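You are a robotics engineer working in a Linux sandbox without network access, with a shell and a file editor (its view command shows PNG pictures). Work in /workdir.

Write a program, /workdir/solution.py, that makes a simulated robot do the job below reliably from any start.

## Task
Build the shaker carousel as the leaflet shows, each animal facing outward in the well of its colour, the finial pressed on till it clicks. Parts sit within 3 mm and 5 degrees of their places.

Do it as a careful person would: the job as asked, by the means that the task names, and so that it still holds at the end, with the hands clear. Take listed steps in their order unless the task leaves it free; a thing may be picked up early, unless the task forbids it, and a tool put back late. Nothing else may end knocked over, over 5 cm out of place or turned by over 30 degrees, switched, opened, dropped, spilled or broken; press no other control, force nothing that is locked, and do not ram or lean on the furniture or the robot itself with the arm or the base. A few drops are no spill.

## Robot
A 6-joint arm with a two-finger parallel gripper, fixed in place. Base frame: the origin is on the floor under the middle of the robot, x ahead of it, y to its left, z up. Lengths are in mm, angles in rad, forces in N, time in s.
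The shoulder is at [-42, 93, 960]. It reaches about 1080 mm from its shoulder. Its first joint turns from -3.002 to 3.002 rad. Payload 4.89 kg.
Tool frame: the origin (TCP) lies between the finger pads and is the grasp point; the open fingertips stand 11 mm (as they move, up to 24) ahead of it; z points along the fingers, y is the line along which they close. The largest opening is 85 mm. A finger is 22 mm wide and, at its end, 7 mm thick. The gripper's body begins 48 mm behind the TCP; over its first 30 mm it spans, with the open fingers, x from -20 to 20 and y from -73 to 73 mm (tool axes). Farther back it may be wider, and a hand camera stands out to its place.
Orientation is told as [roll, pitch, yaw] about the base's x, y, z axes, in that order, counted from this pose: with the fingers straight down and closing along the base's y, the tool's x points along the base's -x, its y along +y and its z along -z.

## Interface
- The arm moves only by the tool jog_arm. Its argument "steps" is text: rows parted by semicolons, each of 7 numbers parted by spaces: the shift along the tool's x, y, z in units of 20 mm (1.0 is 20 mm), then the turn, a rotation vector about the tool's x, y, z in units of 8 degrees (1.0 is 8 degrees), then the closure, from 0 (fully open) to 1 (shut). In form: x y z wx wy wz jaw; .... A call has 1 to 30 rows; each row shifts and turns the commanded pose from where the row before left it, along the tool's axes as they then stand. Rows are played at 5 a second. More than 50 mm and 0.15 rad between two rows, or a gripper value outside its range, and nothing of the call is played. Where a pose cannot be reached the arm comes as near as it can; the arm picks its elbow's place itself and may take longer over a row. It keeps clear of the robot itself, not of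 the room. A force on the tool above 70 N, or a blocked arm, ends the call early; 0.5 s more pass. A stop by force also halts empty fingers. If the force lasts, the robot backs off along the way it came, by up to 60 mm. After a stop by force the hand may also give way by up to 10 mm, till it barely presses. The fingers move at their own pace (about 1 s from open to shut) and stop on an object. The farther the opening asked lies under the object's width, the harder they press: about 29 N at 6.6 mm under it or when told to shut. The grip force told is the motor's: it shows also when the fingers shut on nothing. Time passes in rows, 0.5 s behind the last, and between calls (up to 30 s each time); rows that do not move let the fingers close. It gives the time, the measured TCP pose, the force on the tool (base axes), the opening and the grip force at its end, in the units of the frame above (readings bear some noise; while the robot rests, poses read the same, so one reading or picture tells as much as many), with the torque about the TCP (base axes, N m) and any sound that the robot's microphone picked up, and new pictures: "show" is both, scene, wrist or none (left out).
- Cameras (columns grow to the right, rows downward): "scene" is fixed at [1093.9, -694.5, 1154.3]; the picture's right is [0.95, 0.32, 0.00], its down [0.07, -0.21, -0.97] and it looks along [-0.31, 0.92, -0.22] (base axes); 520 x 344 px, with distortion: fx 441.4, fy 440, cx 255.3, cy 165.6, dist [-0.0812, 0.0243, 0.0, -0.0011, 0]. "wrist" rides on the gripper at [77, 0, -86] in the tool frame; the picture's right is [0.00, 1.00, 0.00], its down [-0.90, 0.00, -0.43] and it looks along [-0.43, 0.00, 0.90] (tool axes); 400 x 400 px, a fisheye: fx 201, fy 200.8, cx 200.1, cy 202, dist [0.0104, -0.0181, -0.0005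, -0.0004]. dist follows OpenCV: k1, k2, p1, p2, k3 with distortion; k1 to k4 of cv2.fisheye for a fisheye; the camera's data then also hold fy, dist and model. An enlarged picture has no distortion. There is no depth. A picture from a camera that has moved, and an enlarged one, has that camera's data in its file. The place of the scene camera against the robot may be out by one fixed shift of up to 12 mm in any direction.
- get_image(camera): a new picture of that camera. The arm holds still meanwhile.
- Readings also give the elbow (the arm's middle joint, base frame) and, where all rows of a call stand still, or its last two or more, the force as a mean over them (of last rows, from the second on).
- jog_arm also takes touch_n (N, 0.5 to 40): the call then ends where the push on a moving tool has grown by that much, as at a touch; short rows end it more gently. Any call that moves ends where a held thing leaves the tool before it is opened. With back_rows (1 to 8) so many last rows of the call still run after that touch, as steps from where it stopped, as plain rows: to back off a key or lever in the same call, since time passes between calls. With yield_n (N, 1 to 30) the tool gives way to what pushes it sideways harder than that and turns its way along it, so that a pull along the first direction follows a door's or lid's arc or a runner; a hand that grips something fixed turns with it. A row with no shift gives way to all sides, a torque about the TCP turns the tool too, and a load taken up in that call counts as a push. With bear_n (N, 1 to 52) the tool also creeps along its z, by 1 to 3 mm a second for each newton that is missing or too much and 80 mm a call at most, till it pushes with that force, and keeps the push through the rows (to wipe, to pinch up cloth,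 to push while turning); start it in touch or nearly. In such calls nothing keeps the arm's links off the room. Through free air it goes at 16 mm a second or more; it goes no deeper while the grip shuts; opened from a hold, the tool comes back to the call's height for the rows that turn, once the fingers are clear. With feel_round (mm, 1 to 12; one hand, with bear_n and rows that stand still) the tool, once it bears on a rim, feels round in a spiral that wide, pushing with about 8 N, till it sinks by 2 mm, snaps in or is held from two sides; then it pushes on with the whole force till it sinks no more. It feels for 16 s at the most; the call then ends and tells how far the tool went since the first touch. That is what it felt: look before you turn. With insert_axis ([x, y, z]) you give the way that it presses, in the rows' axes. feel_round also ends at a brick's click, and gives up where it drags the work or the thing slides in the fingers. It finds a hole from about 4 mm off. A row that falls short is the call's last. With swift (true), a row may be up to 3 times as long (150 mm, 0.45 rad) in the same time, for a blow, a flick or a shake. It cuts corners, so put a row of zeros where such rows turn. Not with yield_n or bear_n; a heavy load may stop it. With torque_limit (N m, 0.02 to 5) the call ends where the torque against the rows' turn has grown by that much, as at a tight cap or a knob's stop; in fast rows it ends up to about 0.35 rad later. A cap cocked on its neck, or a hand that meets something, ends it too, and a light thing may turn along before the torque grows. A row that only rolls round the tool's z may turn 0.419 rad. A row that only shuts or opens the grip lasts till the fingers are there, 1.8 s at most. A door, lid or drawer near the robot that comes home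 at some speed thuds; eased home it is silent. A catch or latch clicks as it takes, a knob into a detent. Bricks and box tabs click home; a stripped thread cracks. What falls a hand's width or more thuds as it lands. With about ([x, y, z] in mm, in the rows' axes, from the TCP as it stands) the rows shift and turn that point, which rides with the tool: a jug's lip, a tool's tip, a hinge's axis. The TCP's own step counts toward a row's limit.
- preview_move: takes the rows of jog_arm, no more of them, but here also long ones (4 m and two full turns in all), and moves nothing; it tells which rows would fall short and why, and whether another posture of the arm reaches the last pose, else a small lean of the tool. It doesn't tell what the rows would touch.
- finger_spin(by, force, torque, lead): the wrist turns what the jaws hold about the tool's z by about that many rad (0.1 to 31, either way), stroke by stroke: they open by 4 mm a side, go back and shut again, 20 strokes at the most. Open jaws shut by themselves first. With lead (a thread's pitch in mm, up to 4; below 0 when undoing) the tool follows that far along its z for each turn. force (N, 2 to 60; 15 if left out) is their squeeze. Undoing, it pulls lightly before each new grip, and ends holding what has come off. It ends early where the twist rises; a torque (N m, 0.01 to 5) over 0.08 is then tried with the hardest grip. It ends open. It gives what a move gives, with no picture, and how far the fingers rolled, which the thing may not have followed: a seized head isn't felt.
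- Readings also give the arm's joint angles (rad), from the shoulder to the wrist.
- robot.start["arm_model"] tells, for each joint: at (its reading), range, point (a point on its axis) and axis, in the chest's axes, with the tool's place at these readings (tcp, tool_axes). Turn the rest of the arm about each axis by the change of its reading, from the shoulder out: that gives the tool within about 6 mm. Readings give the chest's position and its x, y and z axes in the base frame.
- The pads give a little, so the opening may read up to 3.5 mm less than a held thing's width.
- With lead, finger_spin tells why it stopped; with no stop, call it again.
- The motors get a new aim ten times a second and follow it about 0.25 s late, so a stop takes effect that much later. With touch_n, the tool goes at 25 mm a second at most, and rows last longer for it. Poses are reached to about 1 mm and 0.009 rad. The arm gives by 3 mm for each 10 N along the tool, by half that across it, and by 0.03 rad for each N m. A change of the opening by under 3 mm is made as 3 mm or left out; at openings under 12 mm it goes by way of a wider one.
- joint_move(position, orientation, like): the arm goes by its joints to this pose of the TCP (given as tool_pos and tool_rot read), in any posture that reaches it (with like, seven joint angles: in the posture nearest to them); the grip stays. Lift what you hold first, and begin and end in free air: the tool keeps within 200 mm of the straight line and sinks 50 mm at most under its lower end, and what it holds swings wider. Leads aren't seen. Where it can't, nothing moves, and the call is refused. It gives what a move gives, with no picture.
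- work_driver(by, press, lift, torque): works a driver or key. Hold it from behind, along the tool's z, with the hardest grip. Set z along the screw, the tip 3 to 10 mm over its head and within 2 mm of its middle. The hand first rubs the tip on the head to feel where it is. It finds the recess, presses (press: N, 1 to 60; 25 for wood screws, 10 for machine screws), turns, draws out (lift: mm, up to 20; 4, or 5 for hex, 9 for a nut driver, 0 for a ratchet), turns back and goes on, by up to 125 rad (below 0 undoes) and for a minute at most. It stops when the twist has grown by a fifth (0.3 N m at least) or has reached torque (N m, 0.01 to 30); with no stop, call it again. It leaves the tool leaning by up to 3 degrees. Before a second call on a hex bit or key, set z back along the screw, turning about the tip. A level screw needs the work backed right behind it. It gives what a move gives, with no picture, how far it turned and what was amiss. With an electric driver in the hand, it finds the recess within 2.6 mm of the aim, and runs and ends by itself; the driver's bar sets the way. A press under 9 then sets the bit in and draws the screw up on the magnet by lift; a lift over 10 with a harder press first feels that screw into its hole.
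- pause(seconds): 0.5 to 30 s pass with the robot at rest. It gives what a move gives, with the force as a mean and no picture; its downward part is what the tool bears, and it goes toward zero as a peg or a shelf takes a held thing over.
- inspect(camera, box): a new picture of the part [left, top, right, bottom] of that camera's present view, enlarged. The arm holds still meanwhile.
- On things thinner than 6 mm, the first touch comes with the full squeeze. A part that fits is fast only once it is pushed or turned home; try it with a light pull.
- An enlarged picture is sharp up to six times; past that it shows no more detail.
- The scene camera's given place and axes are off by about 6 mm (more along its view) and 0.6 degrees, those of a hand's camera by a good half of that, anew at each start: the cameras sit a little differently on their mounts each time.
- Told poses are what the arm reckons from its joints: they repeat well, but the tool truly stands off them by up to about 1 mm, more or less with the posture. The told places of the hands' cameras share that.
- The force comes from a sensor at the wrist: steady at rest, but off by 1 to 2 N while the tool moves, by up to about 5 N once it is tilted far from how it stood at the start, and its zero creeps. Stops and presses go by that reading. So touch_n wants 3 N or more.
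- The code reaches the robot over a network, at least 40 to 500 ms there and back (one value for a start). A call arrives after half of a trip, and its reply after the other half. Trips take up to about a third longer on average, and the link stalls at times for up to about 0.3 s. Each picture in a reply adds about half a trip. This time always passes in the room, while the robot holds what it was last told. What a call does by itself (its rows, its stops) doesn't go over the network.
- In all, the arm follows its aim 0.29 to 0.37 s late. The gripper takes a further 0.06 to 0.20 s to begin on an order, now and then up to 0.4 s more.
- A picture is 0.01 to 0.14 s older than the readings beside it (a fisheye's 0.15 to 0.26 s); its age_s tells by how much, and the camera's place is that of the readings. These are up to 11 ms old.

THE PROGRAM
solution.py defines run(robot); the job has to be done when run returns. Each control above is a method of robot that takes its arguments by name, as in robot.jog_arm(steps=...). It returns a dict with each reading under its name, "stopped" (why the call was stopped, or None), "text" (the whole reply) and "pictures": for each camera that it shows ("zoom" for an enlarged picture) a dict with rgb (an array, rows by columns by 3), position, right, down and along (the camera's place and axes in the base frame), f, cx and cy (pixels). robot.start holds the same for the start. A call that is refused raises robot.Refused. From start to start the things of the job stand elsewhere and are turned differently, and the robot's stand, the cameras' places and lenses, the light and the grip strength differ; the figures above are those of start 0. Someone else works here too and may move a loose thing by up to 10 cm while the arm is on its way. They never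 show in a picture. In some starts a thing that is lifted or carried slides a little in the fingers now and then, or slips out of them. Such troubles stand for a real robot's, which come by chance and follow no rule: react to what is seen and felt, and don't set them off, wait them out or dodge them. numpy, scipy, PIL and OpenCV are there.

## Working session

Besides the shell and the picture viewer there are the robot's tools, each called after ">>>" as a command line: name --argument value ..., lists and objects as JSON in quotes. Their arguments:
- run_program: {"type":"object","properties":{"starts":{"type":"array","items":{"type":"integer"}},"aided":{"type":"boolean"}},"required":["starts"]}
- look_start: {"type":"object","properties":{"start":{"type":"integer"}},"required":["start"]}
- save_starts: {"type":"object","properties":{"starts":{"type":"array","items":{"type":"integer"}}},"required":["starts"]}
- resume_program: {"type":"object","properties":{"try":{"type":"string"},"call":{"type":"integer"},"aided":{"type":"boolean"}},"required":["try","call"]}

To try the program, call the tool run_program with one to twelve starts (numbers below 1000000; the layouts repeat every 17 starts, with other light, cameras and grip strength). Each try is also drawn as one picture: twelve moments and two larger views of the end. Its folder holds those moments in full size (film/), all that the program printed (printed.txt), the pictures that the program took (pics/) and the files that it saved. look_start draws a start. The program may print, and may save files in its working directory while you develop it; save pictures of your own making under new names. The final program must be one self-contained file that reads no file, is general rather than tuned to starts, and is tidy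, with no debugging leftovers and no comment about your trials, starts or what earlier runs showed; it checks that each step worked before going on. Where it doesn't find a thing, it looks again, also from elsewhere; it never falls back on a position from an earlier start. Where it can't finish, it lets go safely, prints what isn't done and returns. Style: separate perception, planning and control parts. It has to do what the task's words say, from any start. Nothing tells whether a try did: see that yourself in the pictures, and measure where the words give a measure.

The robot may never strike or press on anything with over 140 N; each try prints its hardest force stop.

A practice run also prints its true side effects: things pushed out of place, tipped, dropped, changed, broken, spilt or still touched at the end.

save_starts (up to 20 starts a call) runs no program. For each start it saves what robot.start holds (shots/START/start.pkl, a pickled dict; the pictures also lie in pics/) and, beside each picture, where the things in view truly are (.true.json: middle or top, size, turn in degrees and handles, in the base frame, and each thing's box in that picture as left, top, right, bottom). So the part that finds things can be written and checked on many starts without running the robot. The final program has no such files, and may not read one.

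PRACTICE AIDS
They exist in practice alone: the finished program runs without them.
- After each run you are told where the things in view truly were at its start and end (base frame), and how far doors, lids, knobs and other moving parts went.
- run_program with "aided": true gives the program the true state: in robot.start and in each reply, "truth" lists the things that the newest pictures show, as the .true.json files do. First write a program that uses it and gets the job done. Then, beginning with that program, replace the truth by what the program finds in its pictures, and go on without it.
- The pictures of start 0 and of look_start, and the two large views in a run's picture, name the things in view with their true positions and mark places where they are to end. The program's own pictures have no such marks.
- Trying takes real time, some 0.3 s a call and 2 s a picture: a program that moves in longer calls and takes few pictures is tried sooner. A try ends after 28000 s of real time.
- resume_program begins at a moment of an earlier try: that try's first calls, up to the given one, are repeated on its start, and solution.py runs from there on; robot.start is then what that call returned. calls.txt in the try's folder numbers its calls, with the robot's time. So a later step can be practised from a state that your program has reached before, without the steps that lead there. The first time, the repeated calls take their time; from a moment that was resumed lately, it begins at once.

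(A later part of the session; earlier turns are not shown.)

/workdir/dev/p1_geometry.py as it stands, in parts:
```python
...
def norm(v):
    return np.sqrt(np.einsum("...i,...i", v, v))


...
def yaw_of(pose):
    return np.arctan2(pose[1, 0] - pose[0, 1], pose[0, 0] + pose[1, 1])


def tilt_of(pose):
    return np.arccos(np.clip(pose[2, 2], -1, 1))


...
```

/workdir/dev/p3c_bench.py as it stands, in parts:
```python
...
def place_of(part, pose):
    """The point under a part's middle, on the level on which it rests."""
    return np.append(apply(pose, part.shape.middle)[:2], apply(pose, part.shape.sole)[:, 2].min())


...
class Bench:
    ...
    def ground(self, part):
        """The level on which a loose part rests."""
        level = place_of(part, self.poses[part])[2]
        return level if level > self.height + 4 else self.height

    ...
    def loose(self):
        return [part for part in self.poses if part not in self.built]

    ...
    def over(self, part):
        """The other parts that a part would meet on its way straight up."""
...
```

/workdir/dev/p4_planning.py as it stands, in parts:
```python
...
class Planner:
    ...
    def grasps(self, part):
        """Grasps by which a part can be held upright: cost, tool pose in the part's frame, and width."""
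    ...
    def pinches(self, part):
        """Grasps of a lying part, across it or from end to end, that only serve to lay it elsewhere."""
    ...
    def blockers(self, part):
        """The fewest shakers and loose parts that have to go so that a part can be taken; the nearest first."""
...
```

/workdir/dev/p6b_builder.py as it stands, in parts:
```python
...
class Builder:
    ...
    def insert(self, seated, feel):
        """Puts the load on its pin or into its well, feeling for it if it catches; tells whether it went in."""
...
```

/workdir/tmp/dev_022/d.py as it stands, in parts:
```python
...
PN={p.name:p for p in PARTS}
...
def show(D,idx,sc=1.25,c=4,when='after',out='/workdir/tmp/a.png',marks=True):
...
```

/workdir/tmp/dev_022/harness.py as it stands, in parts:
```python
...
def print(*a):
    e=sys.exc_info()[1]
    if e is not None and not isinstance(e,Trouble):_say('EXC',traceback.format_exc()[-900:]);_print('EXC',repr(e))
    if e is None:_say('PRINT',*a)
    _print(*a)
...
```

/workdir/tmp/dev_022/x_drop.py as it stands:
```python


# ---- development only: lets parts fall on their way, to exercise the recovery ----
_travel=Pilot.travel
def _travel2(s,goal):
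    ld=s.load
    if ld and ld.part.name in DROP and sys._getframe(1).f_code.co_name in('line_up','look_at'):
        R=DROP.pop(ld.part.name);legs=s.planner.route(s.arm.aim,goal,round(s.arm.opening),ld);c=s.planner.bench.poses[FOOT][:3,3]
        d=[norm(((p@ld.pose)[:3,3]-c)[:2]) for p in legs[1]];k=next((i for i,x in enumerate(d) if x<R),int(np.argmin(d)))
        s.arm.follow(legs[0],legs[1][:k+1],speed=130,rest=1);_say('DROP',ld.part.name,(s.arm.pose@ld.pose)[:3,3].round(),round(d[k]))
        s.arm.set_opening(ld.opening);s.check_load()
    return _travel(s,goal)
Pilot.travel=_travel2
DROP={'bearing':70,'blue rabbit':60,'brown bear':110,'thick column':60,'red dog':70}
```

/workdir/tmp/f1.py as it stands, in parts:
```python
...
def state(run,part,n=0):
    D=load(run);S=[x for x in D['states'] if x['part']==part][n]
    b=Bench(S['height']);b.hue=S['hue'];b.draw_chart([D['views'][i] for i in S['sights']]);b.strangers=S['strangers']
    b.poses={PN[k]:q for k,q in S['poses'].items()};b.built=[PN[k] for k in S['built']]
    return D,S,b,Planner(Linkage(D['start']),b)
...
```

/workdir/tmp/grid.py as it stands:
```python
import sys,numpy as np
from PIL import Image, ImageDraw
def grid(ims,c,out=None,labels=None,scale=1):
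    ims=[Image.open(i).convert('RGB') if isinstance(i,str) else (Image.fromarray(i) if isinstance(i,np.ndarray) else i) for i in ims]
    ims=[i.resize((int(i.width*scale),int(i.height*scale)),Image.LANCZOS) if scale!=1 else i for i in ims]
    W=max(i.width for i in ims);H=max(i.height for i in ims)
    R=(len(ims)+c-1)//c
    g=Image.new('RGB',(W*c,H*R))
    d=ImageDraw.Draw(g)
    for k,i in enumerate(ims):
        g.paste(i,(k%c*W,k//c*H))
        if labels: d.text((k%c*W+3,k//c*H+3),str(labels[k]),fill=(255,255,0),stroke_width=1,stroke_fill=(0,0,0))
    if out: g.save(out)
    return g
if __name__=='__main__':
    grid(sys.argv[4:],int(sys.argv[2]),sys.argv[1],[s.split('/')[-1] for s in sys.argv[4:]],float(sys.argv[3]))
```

```bash
cd /workdir; cat dev/p6b_builder.py; cat dev/build.sh dev/harness.py dev/x_drop.py dev/lg dev/sm dev/sh dev/res tmp/f1.py
```

```text
# ======================================================================================================
# The job: building
# ======================================================================================================

class Builder:
    """Takes the parts one after another and puts them in their places."""

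    HOVER = 18.0                        # over its pin or well, where a load is measured for the last time
    PATIENCE = 10                       # attempts at one part after which the job is given up

    def __init__(self, robot):
        self.bench, self.arm = Bench(USUAL_TABLE_HEIGHT), Arm(robot)
        self.planner = Planner(Linkage(robot.start), self.bench)
        self.pilot, self.eye = Pilot(self.arm, self.planner), Eye(robot, self.arm)
        self.scout = Scout(self.pilot, self.eye, robot.start["pictures"]["scene"])

    def headroom(self, tool, top):
        """How far the hand must rise from a pose to be clear above a height."""
        return top + 15 - apply(tool, hand(round(self.arm.opening)).skin)[:, 2].min()

    def pick(self, part, transfer):
        arm, bench = self.arm, self.bench
        arm.set_opening(transfer.opening)
        tool, top = bench.poses[part] @ transfer.grasp, bench.points([part])[:, 2].max()
        lookout = raised(tool, self.headroom(tool, max(top, bench.height + 100)))
        self.pilot.travel(self.planner.aloft(lookout, 0))
        self.scout.confirm(part)
        tool = bench.poses[part] @ transfer.grasp
        if not (arm.follow([raised(tool, self.headroom(tool, top))], speed=100)
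                and arm.follow([tool], speed=25, touch_n=6)):
            bench.forget(part)
            self.planner.failures.append(tool)
            raise Trouble(f"the fingers met something at the {part.name}")
        arm.set_opening(0)
        pose = bench.poses[part]
        load = Load(part, inverse(arm.pose) @ pose, transfer.opening, shifted(arm.pose, -place_of(part, pose)))
        bench.forget(part)
        if not arm.is_holding:
            self.planner.failures.append(tool)
            raise Trouble(f"the fingers did not close on the {part.name}")
        self.pilot.load = load
        lifted = arm.follow([raised(arm.aim, 30)], speed=50, rest=1)
        if not lifted:
            self.pilot.check_load()
        self.scout.measure_load()
        if not lifted:
            raise Trouble(f"the {part.name} did not come up smoothly")

    def goal_for_load(self, *targets):
        """The best goal of the first of these targets where the load can be put as it is held."""
        load = self.pilot.load
        roll = self.planner.linkage.solve(self.arm.aim).roll
        for target in targets:
            goal, _ = self.planner.best_goal(load.part, Transfer(inverse(load.pose), load.opening), target, roll)
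            if goal is not None:
                return goal
        raise Trouble(f"the {load.part.name} cannot be put there as it is held")

    def line_up(self):
        """Brings the load just over its seat and measures both. Returns the tool's pose for seating it, or
        None if the carousel is not as it was."""
        arm, bench, load, part = self.arm, self.bench, self.pilot.load, self.pilot.load.part
        guide = FOOT if part is LARGE_TRAY else part.carrier
        if self.planner.in_the_way(part):
            raise Trouble(f"something is in the way of the {part.name}")
        twist = inverse(bench.seat(part)) @ self.goal_for_load(self.planner.seat_of(part))
        seen_first = part.is_disc or part is FINIAL     # from over their seats, the guide is hidden or seen edge on
        if seen_first and not self.scout.measure_built(guide, self.scout.look_at(guide, 15)):
            return None
        seated = bench.seat(part) @ twist @ inverse(load.pose)
        camera_below_seat = (bench.seat(part) - seated @ self.eye.mount.pose)[2, 3]
        self.pilot.travel(raised(seated, max(part.lead_in + self.HOVER, camera_below_seat)))
        around = apply(bench.seat(part), (95 if guide is FOOT else 50) * circle(12) @ np.eye(3)[:2])
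        view = self.eye.close_up(np.vstack([apply(arm.pose @ load.pose, part.shape.skin), around]), 8)
        if not self.scout.holds_as_before(view):
            self.scout.measure_load()
        if not seen_first and not self.scout.measure_built(guide, view):
            return None
        return bench.seat(part) @ twist @ inverse(load.pose)

    def lower(self, seated):
        """Lowers the load gently towards its seat, till it touches something; tells whether it got there."""
        arm, part = self.arm, self.pilot.load.part
        home = -0.5 if part.is_animal else -2.5
        for height, speed in ((part.lead_in + 4, 25), (max(part.lead_in - 4, home), 5), (3, 15), (home, 5)):
            way = seated[2, 3] + height - arm.aim[2, 3]
            if way < 0 and not arm.follow([raised(arm.aim, way)], speed=speed, touch_n=3.5 if speed < 10 else 4.5):
                self.pilot.check_load()
                break
        return arm.pose[2, 3] - seated[2, 3] < (4.5 if part is FINIAL else 2.8)

    def insert(self, seated, feel):
        """Puts the load on its pin or into its well, feeling for it if it catches; tells whether it went in."""
        arm, part = self.arm, self.pilot.load.part
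        arm.follow([raised(seated, arm.aim[2, 3] - seated[2, 3])], speed=25, touch_n=5)
        if self.lower(seated) or self.lower(seated):
            return True
        if part is FINIAL:
            return self.probe(seated)
        arm.feel_for_hole(feel)
        return self.lower(seated)

    def probe(self, seated):
        """Tries the finial a little to each side of its pin; felt round for, it would swing in the fingers."""
        for aside, ahead in ((0, 1.6), (0, -1.6), (1.6, 0), (-1.6, 0), (0, 3.2), (0, -3.2)):
            beside = shifted(seated, seated[:3, :3] @ [0, aside, ahead] * [1, 1, 0])
            self.arm.follow([raised(self.arm.aim, 4)], [raised(beside, FINIAL.lead_in + 4)], speed=25)
            if self.lower(beside):
                return True
        return False

    def press_finial(self):
        """Presses the finial, which sits on its pin, from above with the shut fingers."""
        arm, top = self.arm, apply(self.bench.poses[FINIAL], FINIAL.shape.height * UP)
        tool = frame(top + fingertip(0) * UP, tool_axes(self.planner.linkage.bearing(top) - np.pi / 2))
        arm.set_opening(0)
        self.pilot.travel(raised(tool, 20))
        arm.follow([raised(tool, -18)], speed=8, touch_n=40)
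        arm.follow([raised(tool, 30)], speed=50)
        arm.set_opening(60)
        if not arm.has_heard_click:
            raise Trouble("the finial has not clicked")

    def let_go(self):
        """Opens the fingers and rises clear of the part."""
        arm, bench, load = self.arm, self.bench, self.pilot.load
        bench.poses[load.part], self.pilot.load = arm.pose @ load.pose, None
        arm.set_opening(load.opening)
        rise = self.headroom(arm.aim, bench.points([load.part])[:, 2].max())
        arm.follow([raised(arm.aim, rise)], speed=60, rest=1)

    def check(self, part):
        """Counts a part as built if it is seen to sit right, from above or else from the side."""
        bench, scout = self.bench, self.scout
        bench.built.append(part)
        seen = part is not FINIAL and scout.sits_right(part, self.eye.close_up(bench.points([part]), 30), 3.3)
        if not (seen or scout.finds_seated(part, 3.3)):
            bench.built.remove(part)
            raise Trouble(f"the {part.name} does not sit right")

    def set_down(self):
        """Stands the load on a free place of the table, or else lays it down as it lay before."""
        arm, load = self.arm, self.pilot.load
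        goal = self.goal_for_load(*(self.planner.parking_for(load.part, arm.pose[:3, 3], attitude)
                                    for attitude in (np.eye(4), load.taken_at @ load.pose)))
        self.pilot.travel(raised(goal @ inverse(load.pose), 40))
        try:
            self.scout.measure_load()
        except Trouble as trouble:
            print(f"Setting it down as it is: {trouble}.")
        tool = goal @ inverse(load.pose)
        if arm.follow([raised(tool, 25)], [raised(tool, 5)], speed=25, touch_n=4):
            arm.follow([raised(tool, -6)], speed=6, touch_n=4)
        self.pilot.check_load()
        self.let_go()
        self.scout.find_again(load.part, goal)

    def park(self, part):
        """Takes a part to a free place, upright if it can be; tells whether there was a way to."""
        pose = self.bench.poses[part]
        place = place_of(part, pose)
        for attitude in (np.eye(4), shifted(pose, -place)):
            transfer = self.planner.transfer(part, self.planner.parking_for(part, place, attitude))
            if transfer:
                self.pick(part, transfer)
                self.set_down()
                return True
        return False

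    def shove(self, part):
        """Pushes a part along the table with the shut fingers; tells whether there was a way to."""
        arm, pose, ends = self.arm, self.bench.poses[part], self.planner.shove(part)
        if ends is None:
            return False
        *way_in, above = retreat(ends[0])
        arm.set_opening(0)
        self.pilot.travel(above)
        if arm.follow(way_in[::-1], ends[:1], speed=25, touch_n=5) and arm.follow(ends[1:], speed=20, touch_n=8):
            pose = shifted(pose, 0.8 * (ends[1] - ends[0])[:3, 3])
        else:
            self.planner.failures.append(ends[0])
        arm.follow(retreat(arm.aim), speed=50, rest=1)
        arm.set_opening(40)
        self.scout.find_again(part, pose)
        return True

    def move_aside(self, part):
        """Gets a part into the open, or else one of the things that keep the hand from it."""
        if not (self.park(part) or any(map(self.park, self.planner.blockers(part))) or self.shove(part)):
            raise Trouble(f"the {part.name} cannot be taken")

    def add(self, part):
        """Puts a part in its place, or does what that needs first."""
        planner = self.planner
        if planner.in_the_way(part):
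            return self.move_aside(planner.in_the_way(part)[0])
        transfer = planner.transfer(part, planner.seat_of(part))
        if transfer is None:
            return self.move_aside(part)
        self.pick(part, transfer)
        self.arm.has_heard_click = False
        for feel in (4, 6, 8):
            seated = self.line_up()
            if seated is None:
                self.scout.find_carousel()
            elif self.insert(seated, feel):
                break
            else:
                self.arm.follow([raised(self.arm.aim, part.lead_in + self.HOVER)], speed=25)
                self.pilot.check_load()
        else:
            raise Trouble(f"the {part.name} does not go in")
        if part is FINIAL and not self.arm.has_heard_click:
            self.arm.follow([raised(self.arm.aim, -12)], speed=5, touch_n=30)
        self.let_go()
        self.check(part)
        self.scout.is_fresh = False

    def free_hand(self):
        """After a setback: stands what is held on the table, or opens the fingers and rises."""
        if self.pilot.load and self.arm.is_holding:
            return self.set_down()
        self.pilot.load = None
        self.arm.set_opening(max(self.arm.opening + 12 * self.arm.is_holding, 40))
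        self.arm.follow([raised(self.arm.aim, max(self.headroom(self.arm.aim, self.bench.height + 110), 0))], speed=80)

    def recover(self, trouble):
        """Frees the hand and looks at everything again."""
        self.free_hand()
        if self.bench.built:
            if isinstance(trouble, Mishap):
                self.scout.review()
            self.scout.take_stock(self.scout.sweep())

    def to_do(self):
        return [part for part in PARTS if part not in self.bench.built]

    def advance(self):
        """Does the next step of the job; tells whether the job is done."""
        part = next(iter(self.to_do()), None)
        if part is FOOT:
            self.scout.begin()
        elif part in self.bench.loose() and not self.bench.missing():
            self.add(part)
        elif part:
            self.scout.take_stock(self.scout.sweep())
            if part not in self.bench.poses:
                raise Trouble(f"the {part.name} is not to be seen")
            self.add(part)
        elif not self.arm.has_heard_click:
            self.press_finial()
        else:
            self.scout.review()
            return not self.to_do()
        return False

    def build(self):
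        """Works through the steps, trying again after setbacks; tells whether the job is done."""
        attempts, trouble = Counter(), None
        while attempts[len(self.to_do())] < self.PATIENCE:
            attempts[len(self.to_do())] += 1
            try:
                if trouble:
                    self.recover(trouble)
                    trouble = None
                if self.advance():
                    return True
            except Exception as error:
                print(f"Setback: {error}.")
                trouble = trouble if isinstance(trouble, Mishap) else error
        return False

    def withdraw(self):
        """Leaves the hand empty, open and high above the table."""
        try:
            if self.pilot.load:
                self.free_hand()
        except Trouble:
            self.arm.follow([raised(self.arm.aim, -300)], speed=25, touch_n=4)
        self.arm.set_opening(self.pilot.load.opening if self.pilot.load else FULL_OPENING)
        self.arm.follow([self.planner.aloft(self.arm.aim, self.bench.height + 400)], speed=100)


def run(robot):
    builder = Builder(robot)
    done = builder.build()
    builder.withdraw()
    if done:
        print("The carousel is built and the finial has clicked.")
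    else:
        left = [f"the {part.name}" for part in builder.to_do()] or ["the finial's click and the last check"]
        print(f"Not done: {', '.join(left)}.")
#!/bin/bash
# usage: build.sh [extra files appended after the parts]
cd /workdir
cat dev/p1_geometry.py dev/p2_kit.py dev/p2b_robot.py dev/p3*.py $(ls dev/p4*.py 2>/dev/null) dev/p5_control.py $(ls dev/p6*.py 2>/dev/null) "$@" > solution.py
python3 -c "import ast;ast.parse(open('solution.py').read())"


# ---- development harness (not part of the final program) ----
import pickle, time, traceback, sys, os, base64, zlib
_L=dict(log=[],states=[]);_T=open('log.txt','w');_B=[None];_N=[0];_pend=[]
def _say(*a):
    _T.write(f"[{_N[0]:3d} p{len(_L['log'])-1} {time.process_time():4.0f}s] "+' '.join(str(x) for x in a)+'\n');_T.flush()
_print=print
def print(*a):
    e=sys.exc_info()[1]
    if e is not None and not isinstance(e,Trouble):_say('EXC',traceback.format_exc()[-900:]);_print('EXC',repr(e))
    if e is None:_say('PRINT',*a)
    _print(*a)
def _snap():
    b=_B[0];ld=b.pilot.load
    return dict(poses={p.name:q.copy() for p,q in b.bench.poses.items()},load=ld and (ld.part.name,ld.pose.copy()),built=[p.name for p in b.bench.built],height=b.bench.height)
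def _settle():
    while _pend:_pend.pop()['after']=_snap()
class _R:
    def __init__(s,r):s.r=r;s.start=r.start;s.Refused=r.Refused;s.truth=None
    def __getattr__(s,n):
        def f(**k):
            _settle();_N[0]+=1
            out=getattr(s.r,n)(**k);s.truth=out.get('truth')
            if n!='inspect':
                o=' '.join(f'{a}={b}' for a,b in k.items() if a not in('steps','insert_axis'))
                extra=[l for l in out['text'].split('\n') if l.split(':')[0] not in('time_s','tool_pos','tool_rot','force','wrist_torque','grip_width','gripper_force','joint angles','elbow','chest position','chest axes','truth','mean force',"joints allow a turn about the tool's z of")]
                _say(n,k.get('steps','').count(';')+1,o or '',out['tool_pos'],'F',out['force'],'w',out['grip_width'],' | '.join(extra).replace('the force on the tool changed by as much as was asked','TOUCH').replace("; the commanded pose now lies on the row's line, as far along as the tool got",' (line)').replace('; the commanded pose is now the measured one',' (meas)').replace('the tool went since the first touch','went')[:300])
            return out
        return f
_pic=Eye.picture
def _picture(s,box):
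    v=_pic(s,box);fr=sys._getframe(2);tag=fr.f_code.co_name+':'+getattr(fr.f_locals.get('part') or getattr(fr.f_locals.get('load'),'part',None),'name','')
    e=dict(tag=tag,jpg=cv2.imencode('.jpg',v.rgb,[1,97,cv2.IMWRITE_JPEG_SAMPLING_FACTOR,cv2.IMWRITE_JPEG_SAMPLING_FACTOR_444])[1],f=v.focal,c=v.centre,tool=v.tool,opening=v.opening,truth=s.robot.truth,call=_N[0],before=_snap())
    v.index=len(_L['log']);_L['log'].append(e);_pend.append(e);_say('picture',tag);return v
Eye.picture=_picture
_depth=[0]
def _wrapfit(name):
    f=globals()[name]
    def g(shape,pose,*a,**k):
        _depth[0]+=1
        try:r=f(shape,pose,*a,**k)
        finally:_depth[0]-=1
        if not _depth[0]:
            p0=min(pose,key=lambda q:norm((q-r.pose)[:3].ravel()*np.tile([30,30,30,1],3))) if isinstance(pose,list) else pose;d=inverse(p0)@r.pose
            _say('  ',name,sys._getframe(1).f_code.co_name,getattr(sys._getframe(1).f_locals.get('part'),'name',''),f'sup {r.support:.2f} at',r.pose[:3,3].round(1),'d',(r.pose[:3,3]-p0[:3,3]).round(1),'rot',np.degrees(turn_vector(d[:3,:3])).round(1))
        return r
    globals()[name]=g
_wrapfit('track');_wrapfit('refine');_wrapfit('search')
_tr=Planner.transfer
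def _transfer(s,part,*a):
    t=_tr(s,part,*a)
    _say('transfer',part.name,t and (f'lean {np.degrees(np.arccos(np.clip(-t.grasp[2,2],-1,1))):.0f} dir {np.degrees(azimuth(t.grasp[:3,1]))-90:.0f} open {t.opening}',t.grasp[:3,3].round(1).tolist()));return t
Planner.transfer=_transfer
_ti=Trouble.__init__
def _tinit(s,*a):_say('TROUBLE',*a);Exception.__init__(s,*a)
Trouble.__init__=_tinit
_add=Builder.add
def _add2(s,part):
    _say('=== add',part.name);b=s.bench
    _L['states'].append(dict(_snap(),call=_N[0],part=part.name,aim=s.arm.aim,closure=s.arm.closure,strangers=b.strangers,hue=b.hue,views={p.name:v.index for p,v in b.views.items()},sights=[x.view.index for x in b.chart.sights]))
    return _add(s,part)
Builder.add=_add2
_sr=Scout.sits_right
def _sr2(s,part,view,deg):
    r=_sr(s,part,view,deg);off=inverse(s.bench.seat(part))@s.bench.poses[part]
    _say('  CHECK',part.name,r,off[:3,3].round(1),np.degrees([tilt_of(off),yaw_of(off)]).round(1));return r
Scout.sits_right=_sr2
RESUME=None
def _restore(b,robot):
    D=pickle.loads(base64.b64decode(_BLOB));S=[x for x in D['states'] if x['call']==RESUME[1]][0];P={p.name:p for p in PARTS}
    b.eye.mount.told,b.eye.mount.pose=D['told'],D['cal'];_L['log']+=D['log'];_N[0]=S['call']
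    def V(i):
        e=D['log'][i];v=View(dict(rgb=cv2.imdecode(e['jpg'],1),f=e['f'],cx=e['c'][0],cy=e['c'][1]),e['tool'],b.eye.mount,e['opening']);v.index=i;return v
    n=b.bench;n.height,n.hue=S['height'],S['hue'];n.draw_chart([V(i) for i in S['sights']]);n.strangers=S['strangers']
    n.poses={P[k]:q for k,q in S['poses'].items()};n.built=[P[k] for k in S['built']];n.views={P[k]:V(i) for k,i in S['views'].items()}
    b.arm.aim,b.arm.closure=S['aim'],S['closure']
_run=run;_bi=Builder.__init__
def _binit(s,r):
    _bi(s,r);_B[0]=s
    if RESUME:_restore(s,r)
Builder.__init__=_binit
def run(robot):
    r=_R(robot)
    if RESUME:
        D=pickle.loads(base64.b64decode(_BLOB));r.start=dict(D['start'],**{k:v for k,v in robot.start.items() if k!='pictures'});r.start['pictures']=D['pictures']
    try:_run(r)
    except Exception:print(traceback.format_exc()[-500:])
    b=_B[0];_settle();_L.update(told=b.eye.mount.told,cal=b.eye.mount.pose,truth=r.start.get('truth'),start={k:v for k,v in r.start.items() if k!='pictures'},pictures={c:{k:v for k,v in p.items() if k!='rgb'} for c,p in r.start['pictures'].items()},end=_snap())
    pickle.dump(_L,open('log.pkl','wb'))


# ---- development only: lets parts fall on their way, to exercise the recovery ----
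_travel=Pilot.travel;DROP={}
def _travel2(s,goal):
    ld=s.load
    if ld and not DROP:
        rng=np.random.default_rng(int(abs(s.planner.bench.poses[FOOT][0,3]*1e4))%100000)
        w=np.array([.5 if p.is_animal else 1.5 if p.is_disc else 1 for p in STEPS]);DROP.update({STEPS[i].name:rng.uniform(.1,1) for i in rng.choice(len(STEPS),3,replace=False,p=w/w.sum())},none=0)
    if ld and ld.part.name in DROP and sys._getframe(1).f_code.co_name in('line_up','look_at'):
        R=DROP.pop(ld.part.name);legs=s.planner.route(s.arm.aim,goal,round(s.arm.opening),ld);c=s.planner.bench.poses[FOOT][:3,3]
        k=int(R*(len(legs[1])-1))
        s.arm.follow(legs[0],legs[1][:k+1],speed=130,rest=1);at=(s.arm.pose@ld.pose)[:3,3];_say('DROP',ld.part.name,at.round(),round(norm((at-c)[:2])))
        s.arm.set_opening(ld.opening);s.check_load()
    return _travel(s,goal)
Pilot.travel=_travel2
#!/bin/bash
# lg run [from-pattern] [lines]
f=$(ls -d /workdir/runs/$1*|head -1)/log.txt
awk -v p="${2:-.}" '$0~p{s=1} s' $f | grep -Ev "jog_arm [0-9]+  \[.* w [0-9.]+ $" | grep -v "] picture" | sed -e 's/ \+/ /g' -e 's/^\[ */[/' -e 's/ [0-9]*s\]/]/' -e 's/\(search\|refine\|track\) //' | head -${3:-60} | cut -c1-${4:-190}
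#!/bin/bash
# sm prefix : setbacks of a batch
for f in /workdir/runs/$1*/log.txt; do echo "$(basename $(dirname $f)): $(grep -E "TROUBLE|DROP|EXC|PRINT" $f | sed -e 's/^\[ *\([0-9]*\) p[0-9]* *[0-9]*s\]/\1/' -e 's/TROUBLE the //' -e 's/ \+/ /g' -e 's/has slipped out of the fingers/slipped/' -e 's/PRINT The carousel is built.*/DONE/' | cut -c1-${2:-70} | tr '\n' ';' | cut -c1-900)"; done
#!/usr/bin/env python3
import sys;sys.path.insert(0,'/workdir/dev')
from d import *
a=sys.argv;idx=[int(x) for x in a[2].split(',')]
show(load(a[1]),idx,sc=float(a[3]) if len(a)>3 else 1.2,c=min(len(idx),int(a[4]) if len(a)>4 else 4),marks=not(len(a)>5))
#!/bin/bash
# res run part [nth] : build solution.py for resuming a try at the start of a part; prints the call number
cd /workdir; r=$(basename $(ls -d runs/$1*|head -1)); c=$(grep "=== add $2" runs/$r/log.txt | sed -n "${3:-1}p" | sed 's/^\[ *\([0-9]*\).*/\1/')
dev/build.sh dev/harness.py $4; python3 - <<P
import pickle,base64,zlib
D=pickle.load(open('runs/$r/log.pkl','rb'));S=[x for x in D['states'] if x['call']==$c][0];keep=set(S['sights'])|set(S['views'].values())
D['states']=[S];D['log']=[e if i in keep else dict(e,jpg=None,before=None,after=None,truth=None) for i,e in enumerate(D['log']) if e['call']<=$c]
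s=open('solution.py').read().replace('RESUME=None',"RESUME=('$r',$c);_BLOB="+repr(base64.b64encode(pickle.dumps(D)).decode()));open('solution.py','w').write(s)
P
echo $r $c
import sys;sys.path.insert(0,'/workdir/dev')
from d import *
def state(run,part,n=0):
    D=load(run);S=[x for x in D['states'] if x['part']==part][n]
    b=Bench(S['height']);b.hue=S['hue'];b.draw_chart([D['views'][i] for i in S['sights']]);b.strangers=S['strangers']
    b.poses={PN[k]:q for k,q in S['poses'].items()};b.built=[PN[k] for k in S['built']]
    return D,S,b,Planner(Linkage(D['start']),b)
if __name__=='__main__':
    D,S,b,P=state('013','finial')
    p=b.poses[FINIAL];print(p,np.degrees(tilt_of(p)),P.linkage.radius(p[:3,3]),P.linkage.radius(b.poses[FOOT][:3,3]))
    G=P.grasps(FINIAL);print(len(G))
    around=P.surroundings(None,FINIAL)
    for c,g in G[:30]:
        t=p@g
        print(round(c,2),'lean',np.degrees(np.arccos(-g[2,2])).round(),'slant',np.degrees(np.arccos(-t[2,2])).round(),g[:3,3],P.clearances(t,38,around[0]),P.crowding(t,38,*around,60),P.best_goal(FINIAL,Transfer(g,38),P.seat_of(FINIAL),0)[1])
```

```bash
cd /workdir; cat tmp/h8.py; dev/sm 025; dev/lg 025_start46 "DROP white hen" 80 170 | grep -v " identify \| track_load "
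```

```text
import sys;sys.path.insert(0,'/workdir/tmp')
from f1 import *
def park(P,b,part):
    pose=b.poses[part];place=place_of(part,pose)
    return next((t for att in (np.eye(4),shifted(pose,-place)) if (t:=P.transfer(part,P.parking_for(part,place,att)))),None)
for run,name,n in (('024_start47','thick column',1),('024_start44','thick column',1),('024_start35','purple owl',1)):
    D,S,b,P=state(run,name,n);part=PN[name]
    print(run,'astray',b.is_astray(part),[o.name for o in b.over(part)])
    for k in range(5):
        t=time.time()
        if park(P,b,part):print('  parks',round(time.time()-t));break
        B=P.blockers(part);print('  blockers',[o.name for o in B],round(time.time()-t))
        o=next((o for o in B if park(P,b,o)),None)
        if o is None:print('  shove',P.shove(part) is not None,round(time.time()-t));break
        print('  remove',o.name);b.forget(o)
D,S,b,P=state('022_start41','finial');print({p.name:[o.name for o in b.over(p)] for p in b.poses if p.is_animal})
D,S,b,P=state('022_start41','thick column');print({p.name:[o.name for o in b.over(p)] for p in b.poses if b.over(p)})
025_start41: 179 DROP pink pig [596. 160. 870.] 59;181 pink pig slipped;342 pink pig is not to be seen;436 pink pig is not to be seen;536 pink pig is not to be seen;631 pink pig is not to be seen;733 pink pig is not to be seen;836 pink pig is not to be seen;838 PRINT Not done: the pink pig, the brown bear, the black cat, the o;
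025_start43: 100 bearing slipped;177 fingers did not close on the white hen;211 DROP white hen [559. 545. 871.] 90;213 white hen slipped;476 DROP red dog [688. 337. 930.] 163;478 red dog slipped;644 DROP finial [ 536. 458. 1188.] 43;646 finial slipped;779 DONE;
025_start45: 83 DROP bearing [412. 663. 869.] 84;85 bearing slipped;164 white hen is no longer where it was;250 pink pig cannot be put there as it is held;381 DROP small tray [606. 595. 953.] 128;383 small tray slipped;529 DROP thin column [347. 676. 971.] 147;531 thin column slipped;679 DONE;
025_start46: 127 DROP white hen [668. 326. 871.] 304;129 white hen slipped;159 white hen cannot be taken;183 white hen cannot be taken;207 white hen cannot be taken;231 white hen cannot be taken;255 white hen cannot be taken;279 white hen cannot be taken;303 white hen cannot be taken;327 white hen cannot be taken;351 white hen cannot be taken;353 PRINT Not done: the white hen, the blue rabbit, the green owl, the;
025_start47: 85 DROP bearing [752. 223. 870.] 26;87 bearing slipped;125 bearing does not sit right in the fingers;315 DROP black cat [741. 31. 872.] 172;317 black cat slipped;448 DROP small tray [843. 85. 927.] 156;450 small tray slipped;678 DONE;
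025_start48: 82 fingers did not close on the bearing;230 DROP brown bear [836. 208. 871.] 463;232 brown bear slipped;368 DROP small tray [586. 504. 963.] 116;370 small tray slipped;445 small tray is not to be seen;505 small tray is not to be seen;565 small tray is not to be seen;625 small tray is not to be seen;685 small tray is not to be seen;745 small tray is not to be seen;805 small tray is not to be seen;865 small tray is not to be seen;925 small tray is not to be seen;927 PRINT Not done: the small tray, the yellow hen, the red dog, the p;
[127 p47] DROP white hen [668. 326. 871.] 304
[128 p47] jog_arm 2 [668.5, 326.1, 905.4] F [0.3, -0.3, 0.7] w 50.5 heard: thud
[129 p47] TROUBLE the white hen has slipped out of the fingers
[133 p48] measure_built large tray sup 0.66 at [539.7 601.3 770.4] d [ 0.1 -0.5 0.3] rot [-0. 0. -0.]
[159 p61] cross_check white hen sup 0.37 at [834. 303.4 762.3] d [0.8 1.8 2.6] rot [0.5 1. 2.2]
[159 p61] === add white hen
[159 p61] transfer white hen None
[159 p61] transfer white hen None
[159 p61] transfer white hen None
[159 p61] transfer brown bear None
[159 p61] transfer brown bear None
[159 p61] TROUBLE the white hen cannot be taken
[183 p72] === add white hen
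[183 p72] transfer white hen None
[183 p72] transfer white hen None
[183 p72] transfer white hen None
[183 p72] transfer brown bear None
[183 p72] transfer brown bear None
[183 p72] TROUBLE the white hen cannot be taken
[207 p83] === add white hen
[207 p83] transfer white hen None
[207 p83] transfer white hen None
[207 p83] transfer white hen None
[207 p83] transfer brown bear None
[207 p83] transfer brown bear None
[207 p83] TROUBLE the white hen cannot be taken
[231 p94] === add white hen
[231 p94] transfer white hen None
[231 p94] transfer white hen None
[231 p94] transfer white hen None
[231 p94] transfer brown bear None
[231 p94] transfer brown bear None
[231 p94] TROUBLE the white hen cannot be taken
[255 p105] === add white hen
[255 p105] transfer white hen None
[255 p105] transfer white hen None
[255 p105] transfer white hen None
[255 p105] transfer brown bear None
[255 p105] transfer brown bear None
[255 p105] TROUBLE the white hen cannot be taken
[279 p116] === add white hen
[279 p116] transfer white hen None
[279 p116] transfer white hen None
[279 p116] transfer white hen None
[279 p116] transfer brown bear None
[279 p116] transfer brown bear None
[279 p116] TROUBLE the white hen cannot be taken
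[303 p127] === add white hen
[303 p127] transfer white hen None
[303 p127] transfer white hen None
[303 p127] transfer white hen None
[303 p127] transfer brown bear None
[303 p127] transfer brown bear None
[303 p127] TROUBLE the white hen cannot be taken
```

```bash
cd /workdir; cat dev/d.py; dev/lg 025_start41 "DROP pink pig" 400 170 | grep -v " track_load " | awk '/ identify /{n++; if(n>2) next} !/ identify /{n=0} {print}' | head -90
```

```text
import pickle,sys,time,glob,os
for _f in sorted(glob.glob('/workdir/dev/p[0-9]*.py')): exec(compile(open(_f).read(),_f,'exec'))
sys.path.insert(0,'/workdir/tmp')
from grid import grid
np.set_printoptions(suppress=True,precision=2,linewidth=170)
def loadlog(run):
    D=pickle.load(open(f'/workdir/runs/{run}/log.pkl','rb'));m=Mount(D['told']);D['mount']=m;D['views']=[]
    if 'cal' in D:m.pose=D['cal']
    for e in D['log']:
        rgb=e['rgb'] if 'rgb' in e else np.zeros((400,400,3),np.uint8) if e['jpg'] is None else cv2.imdecode(e['jpg'],1)
        v=View(dict(rgb=rgb,f=e['f'],cx=e['c'][0],cy=e['c'][1]),e['tool'],m,e['opening']);v.tag=e['tag'];v.e=e;D['views'].append(v)
    return D
def overlay(v,things,sc=2,screens=(),col=(255,255,0)):
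    im=cv2.resize(v.rgb,None,fx=sc,fy=sc,interpolation=cv2.INTER_CUBIC)
    for shape,pose in things:
        for u in (v.outline(shape,pose,screens)[1]+.5)*sc-.5: cv2.circle(im,tuple(int(round(c*16)) for c in u),12,col,-1,cv2.LINE_AA,4)
    return im
RUNS=sorted(os.path.basename(p) for p in glob.glob('/workdir/runs/009_*'))
def loadold(run,c):
    cams=pickle.load(open('/workdir/tmp/cams.pkl','rb'));x=cams[c];out=[]
    told=frame([77,0,-86],np.column_stack([[0,1,0],unit([-.9028,0,-.43]),unit([-.43,0,.9028])]))
    m=Mount(told);m.pose=told@frame(x[:3],turn(x[3:]/100))
    for e in pickle.load(open(f'/workdir/runs/{run}/log.pkl','rb')):
        if 'model' in e['pic']:continue
        v=View(e['pic'],frame(e['p'],camera_pose(e['pic'])[:3,:3]@told[:3,:3].T),m,round(e['w']));v.tag=e['tag'];v.e=e;out.append(v)
    return out
PN={p.name:p for p in PARTS}
def load(run):
    return loadlog(os.path.basename(sorted(glob.glob(f'/workdir/runs/{run}*'))[0]))
def things(v,when='after'):
    s=v.e.get(when) or v.e['before'];out={PN[k]:q for k,q in s['poses'].items()}
    if s['load']:out[PN[s['load'][0]]]=v.tool@s['load'][1]
    return out
def show(D,idx,sc=1.25,c=4,when='after',out='/workdir/tmp/a.png',marks=True):
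    ims=[]
    for i in idx:
        v=D['views'][i];T=things(v,when);L=[(p.shape,q) for p,q in T.items()]
        im=cv2.resize(v.rgb,None,fx=sc,fy=sc,interpolation=cv2.INTER_CUBIC)
        for p,q in T.items() if marks else ():
            for u in (v.outline(p.shape,q,[(a.shape,b) for a,b in T.items() if a is not p])[1]+.5)*sc-.5: cv2.circle(im,tuple(int(round(c*16)) for c in u),9,(255,255,0) if p.colour[0]<1.0 else (0,0,255),-1,cv2.LINE_AA,4)
        ims.append(im)
    grid(ims,c,out,[f"{i} {D['views'][i].tag}" for i in idx])
[179 p60] DROP pink pig [596. 160. 870.] 59
[180 p60] jog_arm 2 [595.9, 159.3, 909.7] F [-0.6, 0.1, 0.3] w 43.5 heard: thud
[181 p60] TROUBLE the pink pig has slipped out of the fingers
[185 p61] measure_built large tray sup 0.63 at [600.6 100.7 770.5] d [-0.1 -0.4 0.2] rot [0. 0. 0.]
[187 p62] measure_built large tray sup 0.53 at [599.7 100.8 770.5] d [-0.8 0. 0.2] rot [-0. -0.1 -0. ]
[187 p62] sits_right white hen sup 0.48 at [630.1 179.2 777.3] d [-0. -0.9 0.2] rot [0. 0. 0.5]
[187 p62] CHECK white hen True [-0.9 -0.3 0.2] [0. 0.2]
[189 p63] measure_built large tray sup 0.58 at [600.4 100.5 770.2] d [ 0.7 -0.2 -0.1] rot [ 0. -0. 0.]
[189 p63] sits_right blue rabbit sup 0.48 at [538.3 43.1 776.7] d [-0.2 0.9 0.1] rot [-0.1 0.1 -0.1]
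[189 p63] CHECK blue rabbit True [-0.4 -0.8 0.1] [ 0.1 -0. ]
[191 p64] measure_built large tray sup 0.59 at [600.5 100.6 770.4] d [0.1 0.1 0.1] rot [-0.1 0. 0.1]
[191 p64] sits_right green owl sup 0.56 at [671.9 52.6 776.8] d [ 0.7 -0.7 -0.3] rot [-0.1 -0.1 -1.7]
[191 p64] CHECK green owl True [ 1. -0.2 -0.3] [ 0.1 -1.6]
[218 p77] identify pink pig sup 0.12 at [634.7 134.1 777.3] d [-11.7 6. 0.3] rot [ 3.8 -1.1 3.7]
[218 p77] identify pink pig sup 0.32 at [628.1 144. 792.6] d [-0.7 3.2 -3.6] rot [ 0.5 -4.3 -1.9]
[220 p78] cross_check pink pig sup 0.28 at [626.5 144.8 794.4] d [-2.9 0.9 3.7] rot [ 0.5 -0.2 2.3]
[222 p79] identify pink pig sup 0.22 at [637.7 134. 775.7] d [-8.6 5.9 -1.2] rot [ 1.4 0.3 -5. ]
[222 p79] identify pink pig sup 0.35 at [627.8 145.1 794.1] d [-1. 4.3 -2.1] rot [-1.4 -4.7 1.7]
[224 p80] cross_check pink pig sup 0.32 at [627.4 144.8 795.6] d [ 0.1 -1.8 1.5] rot [ 0.2 1.2 -13.5]
[224 p80] === add pink pig
[224 p80] transfer pink pig None
[224 p80] transfer pink pig None
[224 p80] transfer pink pig None
[224 p80] transfer white hen ('lean 0 dir -172 open 50', [0.0, 0.0, 35.4])
[227 p81] confirm white hen sup 0.46 at [630.9 179.3 777.9] d [0.1 0.2 0.8] rot [ 0.1 -0. -0.4]
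[229 p81] jog_arm 14 touch_n=6 [631.2, 179.6, 813.7] F [-0.7, -0.3, 0.3] w 49.9 
[232 p82] measure_load sup 0.35 at [631.2 178.8 808.1] d [ 0.4 -0.2 0.4] rot [-0.2 0.9 -0.4]
[235 p83] jog_arm 9 touch_n=4 [692.2, 301.6, 782.0] F [-1.1, -0.5, -0.1] w 33.3 
[236 p83] jog_arm 10 touch_n=4 [692.3, 301.9, 778.3] F [-0.9, -0.2, 0.5] w 33.3 stopped in row 7: TOUCH (line)
[241 p84] identify white hen sup 0.47 at [692.4 301.8 740.8] d [-0.2 -0.4 0.1] rot [ 0. -0. -0.2]
[241 p84] === add white hen
[241 p84] transfer pink pig None
[241 p84] transfer pink pig ('lean 104 dir -194 open 60', [4.1, 15.5, 18.0])
[244 p85] confirm pink pig sup 0.38 at [627.1 144.6 794.6] d [-0.3 -0.2 -1. ] rot [1.5 1. 2.7]
[244 p85] confirm pink pig sup 0.38 at [627.2 145.1 794.7] d [0.2 0.4 0.1] rot [0. 0.1 1.7]
[246 p85] jog_arm 9 touch_n=6 [642.8, 129.7, 805.2] F [-1.1, -0.2, 0.3] w 60.5 
[249 p86] measure_load sup 0.32 at [628.1 144.2 822.8] d [ 1.3 -0.8 -1.1] rot [-0.7 1.4 -2.9]
[252 p87] jog_arm 9 touch_n=4 [807.0, 207.1, 776.6] F [0.1, -0.8, 0.0] w 44.5 
[253 p87] jog_arm 10 touch_n=4 [806.7, 206.4, 770.2] F [0.5, -0.1, 0.6] w 44.5 stopped in row 10: TOUCH (line)
[258 p88] identify pink pig sup 0.13 at [800.4 199.5 741.4] d [-5.6 -8. -0. ] rot [ 0. -0. -5.]
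[258 p88] identify pink pig sup 0.32 at [795.9 189.4 759.8] d [-3.4 2.5 -0.8] rot [ 5.7 -1.4 10.3]
[260 p89] cross_check pink pig sup 0.36 at [795.9 190.4 759.3] d [-0.4 0.8 -0.9] rot [ 0.7 -0.5 -0.2]
[260 p89] === add white hen
[260 p89] transfer white hen ('lean 0 dir -180 open 50', [0.0, 0.0, 35.4])
[263 p90] confirm white hen sup 0.43 at [692.5 301.7 740.9] d [ 0.1 -0.1 0.1] rot [ 0. -0. -0.1]
[263 p90] confirm white hen sup 0.43 at [692.4 301.8 741. ] d [-0. 0.1 0.1] rot [ 0. -0. 0.1]
[265 p90] jog_arm 14 touch_n=6 [692.6, 301.7, 775.8] F [0.1, -0.3, 0.8] w 49.9 
[268 p91] measure_load sup 0.35 at [692.4 301.7 772. ] d [ 0.1 -0. 1.2] rot [ 0.2 0.7 -0.2]
[270 p92] measure_built large tray sup 0.48 at [600.4 100.5 771.2] d [-0.1 -0.2 0.8] rot [ 0. -0.1 -0.1]
[271 p92] jog_arm 1 touch_n=5 [631.3, 179.4, 834.0] F [-1.3, -0.1, -0.4] w 33.3 
[272 p92] jog_arm 3 touch_n=4.5 [630.6, 179.6, 820.4] F [-0.1, -0.1, -0.6] w 33.3 
[273 p92] jog_arm 9 touch_n=3.5 [631.0, 179.5, 812.4] F [-0.3, -0.2, 0.1] w 33.3 
[274 p92] jog_arm 2 touch_n=3.5 [631.0, 179.5, 812.0] F [-0.3, 0.0, 2.2] w 33.3 
[277 p93] measure_built large tray sup 0.59 at [600.5 100.7 770.8] d [0.1 0.2 0.5] rot [-0. 0. -0.]
[277 p93] sits_right white hen sup 0.49 at [631. 179.5 777.5] d [-0.2 -0.5 0.2] rot [ 0. -0. 0.2]
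[277 p93] CHECK white hen True [-0.5 -0. 0.2] [ 0. -0.]
[277 p93] === add pink pig
[277 p93] transfer pink pig None
[277 p93] transfer pink pig None
[277 p93] transfer pink pig ('lean 108 dir 11 open 60', [-2.2, 11.5, 18.1])
[280 p94] confirm pink pig sup 0.33 at [796. 189.5 758.5] d [ 0.1 -0.9 -0.8] rot [ 0.5 -0.7 -7.2]
[280 p94] confirm pink pig sup 0.28 at [795.9 189.8 759.5] d [ 0.4 0.1 -0.8] rot [0.1 0. 0.3]
[282 p94] jog_arm 10 touch_n=6 [801.0, 209.5, 764.9] F [0.8, -0.5, 0.2] w 59.5 
[285 p95] measure_load sup 0.34 at [798.9 190.7 786.8] d [2.9 1.2 1.1] rot [-2. -2.7 -2.6]
[288 p96] jog_arm 10 touch_n=4 [803.9, 205.4, 770.5] F [0.2, 0.2, -0.8] w 44.8 
[289 p96] jog_arm 10 touch_n=4 [803.9, 205.8, 766.2] F [0.6, -0.5, 0.7] w 44.8 stopped in row 7: TOUCH (line)
[294 p97] identify pink pig sup 0.11 at [804.6 205.8 737.9] d [-2.4 -3.3 -0. ] rot [-0. -0. 0.6]
[294 p97] identify pink pig sup 0.17 at [808.9 188.7 758.4] d [-4.8 0.2 1.2] rot [-3.5 -0.5 1.6]
[298 p99] cross_check pink pig sup 0.27 at [808.4 188.1 759.6] d [ 0. 0.1 -0.7] rot [-0.4 -1.1 -1. ]
[326 p112] identify pink pig sup 0.16 at [803.9 210.2 740.7] d [-3.1 4.3 -0. ] rot [ 0. -0. 2.]
[326 p112] identify pink pig sup 0.46 at [809.2 187. 758.5] d [-4.5 1.7 -1.7] rot [ 6.8 -1.7 16.3]
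[328 p113] cross_check pink pig sup 0.27 at [808.7 187.6 759.3] d [ 0. -0.5 -0.9] rot [ 0.2 -0.7 0.1]
[330 p114] identify pink pig sup 0.15 at [796.7 210.9 740.7] d [-10.3 5.1 -0. ] rot [ 0. -0. 3.5]
[330 p114] identify pink pig sup 0.20 at [807.3 189.8 759.5] d [-6.4 4.5 -0.5] rot [-2. -2.3 0.6]
[334 p116] cross_check pink pig sup 0.07 at [553. 159.2 794.8] d [-0.1 -0.4 0.4] rot [-0.7 -1.4 -5.2]
[336 p117] identify pink pig sup 0.20 at [552.3 185.7 776.6] d [-5.3 11.6 -0.6] rot [ 0.3 -0.1 4.6]
[336 p117] identify pink pig sup 0.34 at [549.5 187.4 798.3] d [ 4.7 -4.2 1.8] rot [-7.5 3.3 -5.2]
[338 p118] cross_check pink pig sup 0.10 at [546.7 190.9 802.7] d [-2.4 2.3 2.6] rot [-4.5 7.7 5.2]
[340 p119] identify pink pig sup 0.11 at [987.4 306.5 740.7] d [ 6.4 -19.3 -0. ] rot [ 0. -0. 0.5]
[340 p119] identify pink pig sup 0.23 at [982.4 325.9 759.8] d [ 1.4 -22. 0.7] rot [-4.2 1.3 1. ]
```

```bash
cd /workdir; dev/sh 025_start41 94,97,98,99,112,113,114,115 0.9 4; cp tmp/a.png tmp/b.png; cat > tmp/h11.py <<'E'
import sys;sys.path.insert(0,'/workdir/tmp')
from f1 import *
D,S,b,P=state('025_start46','white hen',1);part=PN['white hen']
for p in b.loose():
    if norm((b.poses[p]-b.poses[part])[:3,3])<200:print(p.name,b.poses[p][:3,3],round(np.degrees(tilt_of(b.poses[p]))),round(np.degrees(yaw_of(b.poses[p]))),'ground',b.ground(p),'over',[o.name for o in b.over(p)],'blockers',[o.name for o in P.blockers(p)])
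print(b.height,place_of(part,b.poses[part]),len(P.pinches(part)),len(P.grasps(part)))
show(D,[60,61],sc=1.5,c=2)
E
python3 tmp/h11.py
```

```text
blue rabbit [758.01 272.73 740.28] 0 22 ground 740.227975323879 over [] blockers ['orange fox']
green owl [636.05 306.43 740.09] 0 -173 ground 740.227975323879 over [] blockers ['black cat']
brown bear [842.29 324.87 740.17] 0 62 ground 740.227975323879 over ['white hen'] blockers ['white hen']
black cat [667.65 375.   740.21] 0 -176 ground 740.227975323879 over [] blockers ['green owl']
orange fox [767.49 352.01 740.15] 0 -135 ground 740.227975323879 over [] blockers ['white hen']
yellow hen [822.9  209.99 740.26] 0 -98 ground 740.227975323879 over [] blockers ['blue rabbit']
purple owl [923.49 229.54 740.18] 0 -115 ground 740.227975323879 over [] blockers []
teal bear [731.71 472.58 740.15] 0 -88 ground 740.227975323879 over [] blockers ['orange fox']
white hen [834.   303.38 762.29] 105 -117 ground 740.227975323879 over ['brown bear'] blockers ['brown bear']
740.227975323879 [806.73 321.19 742.81] 42 16
```

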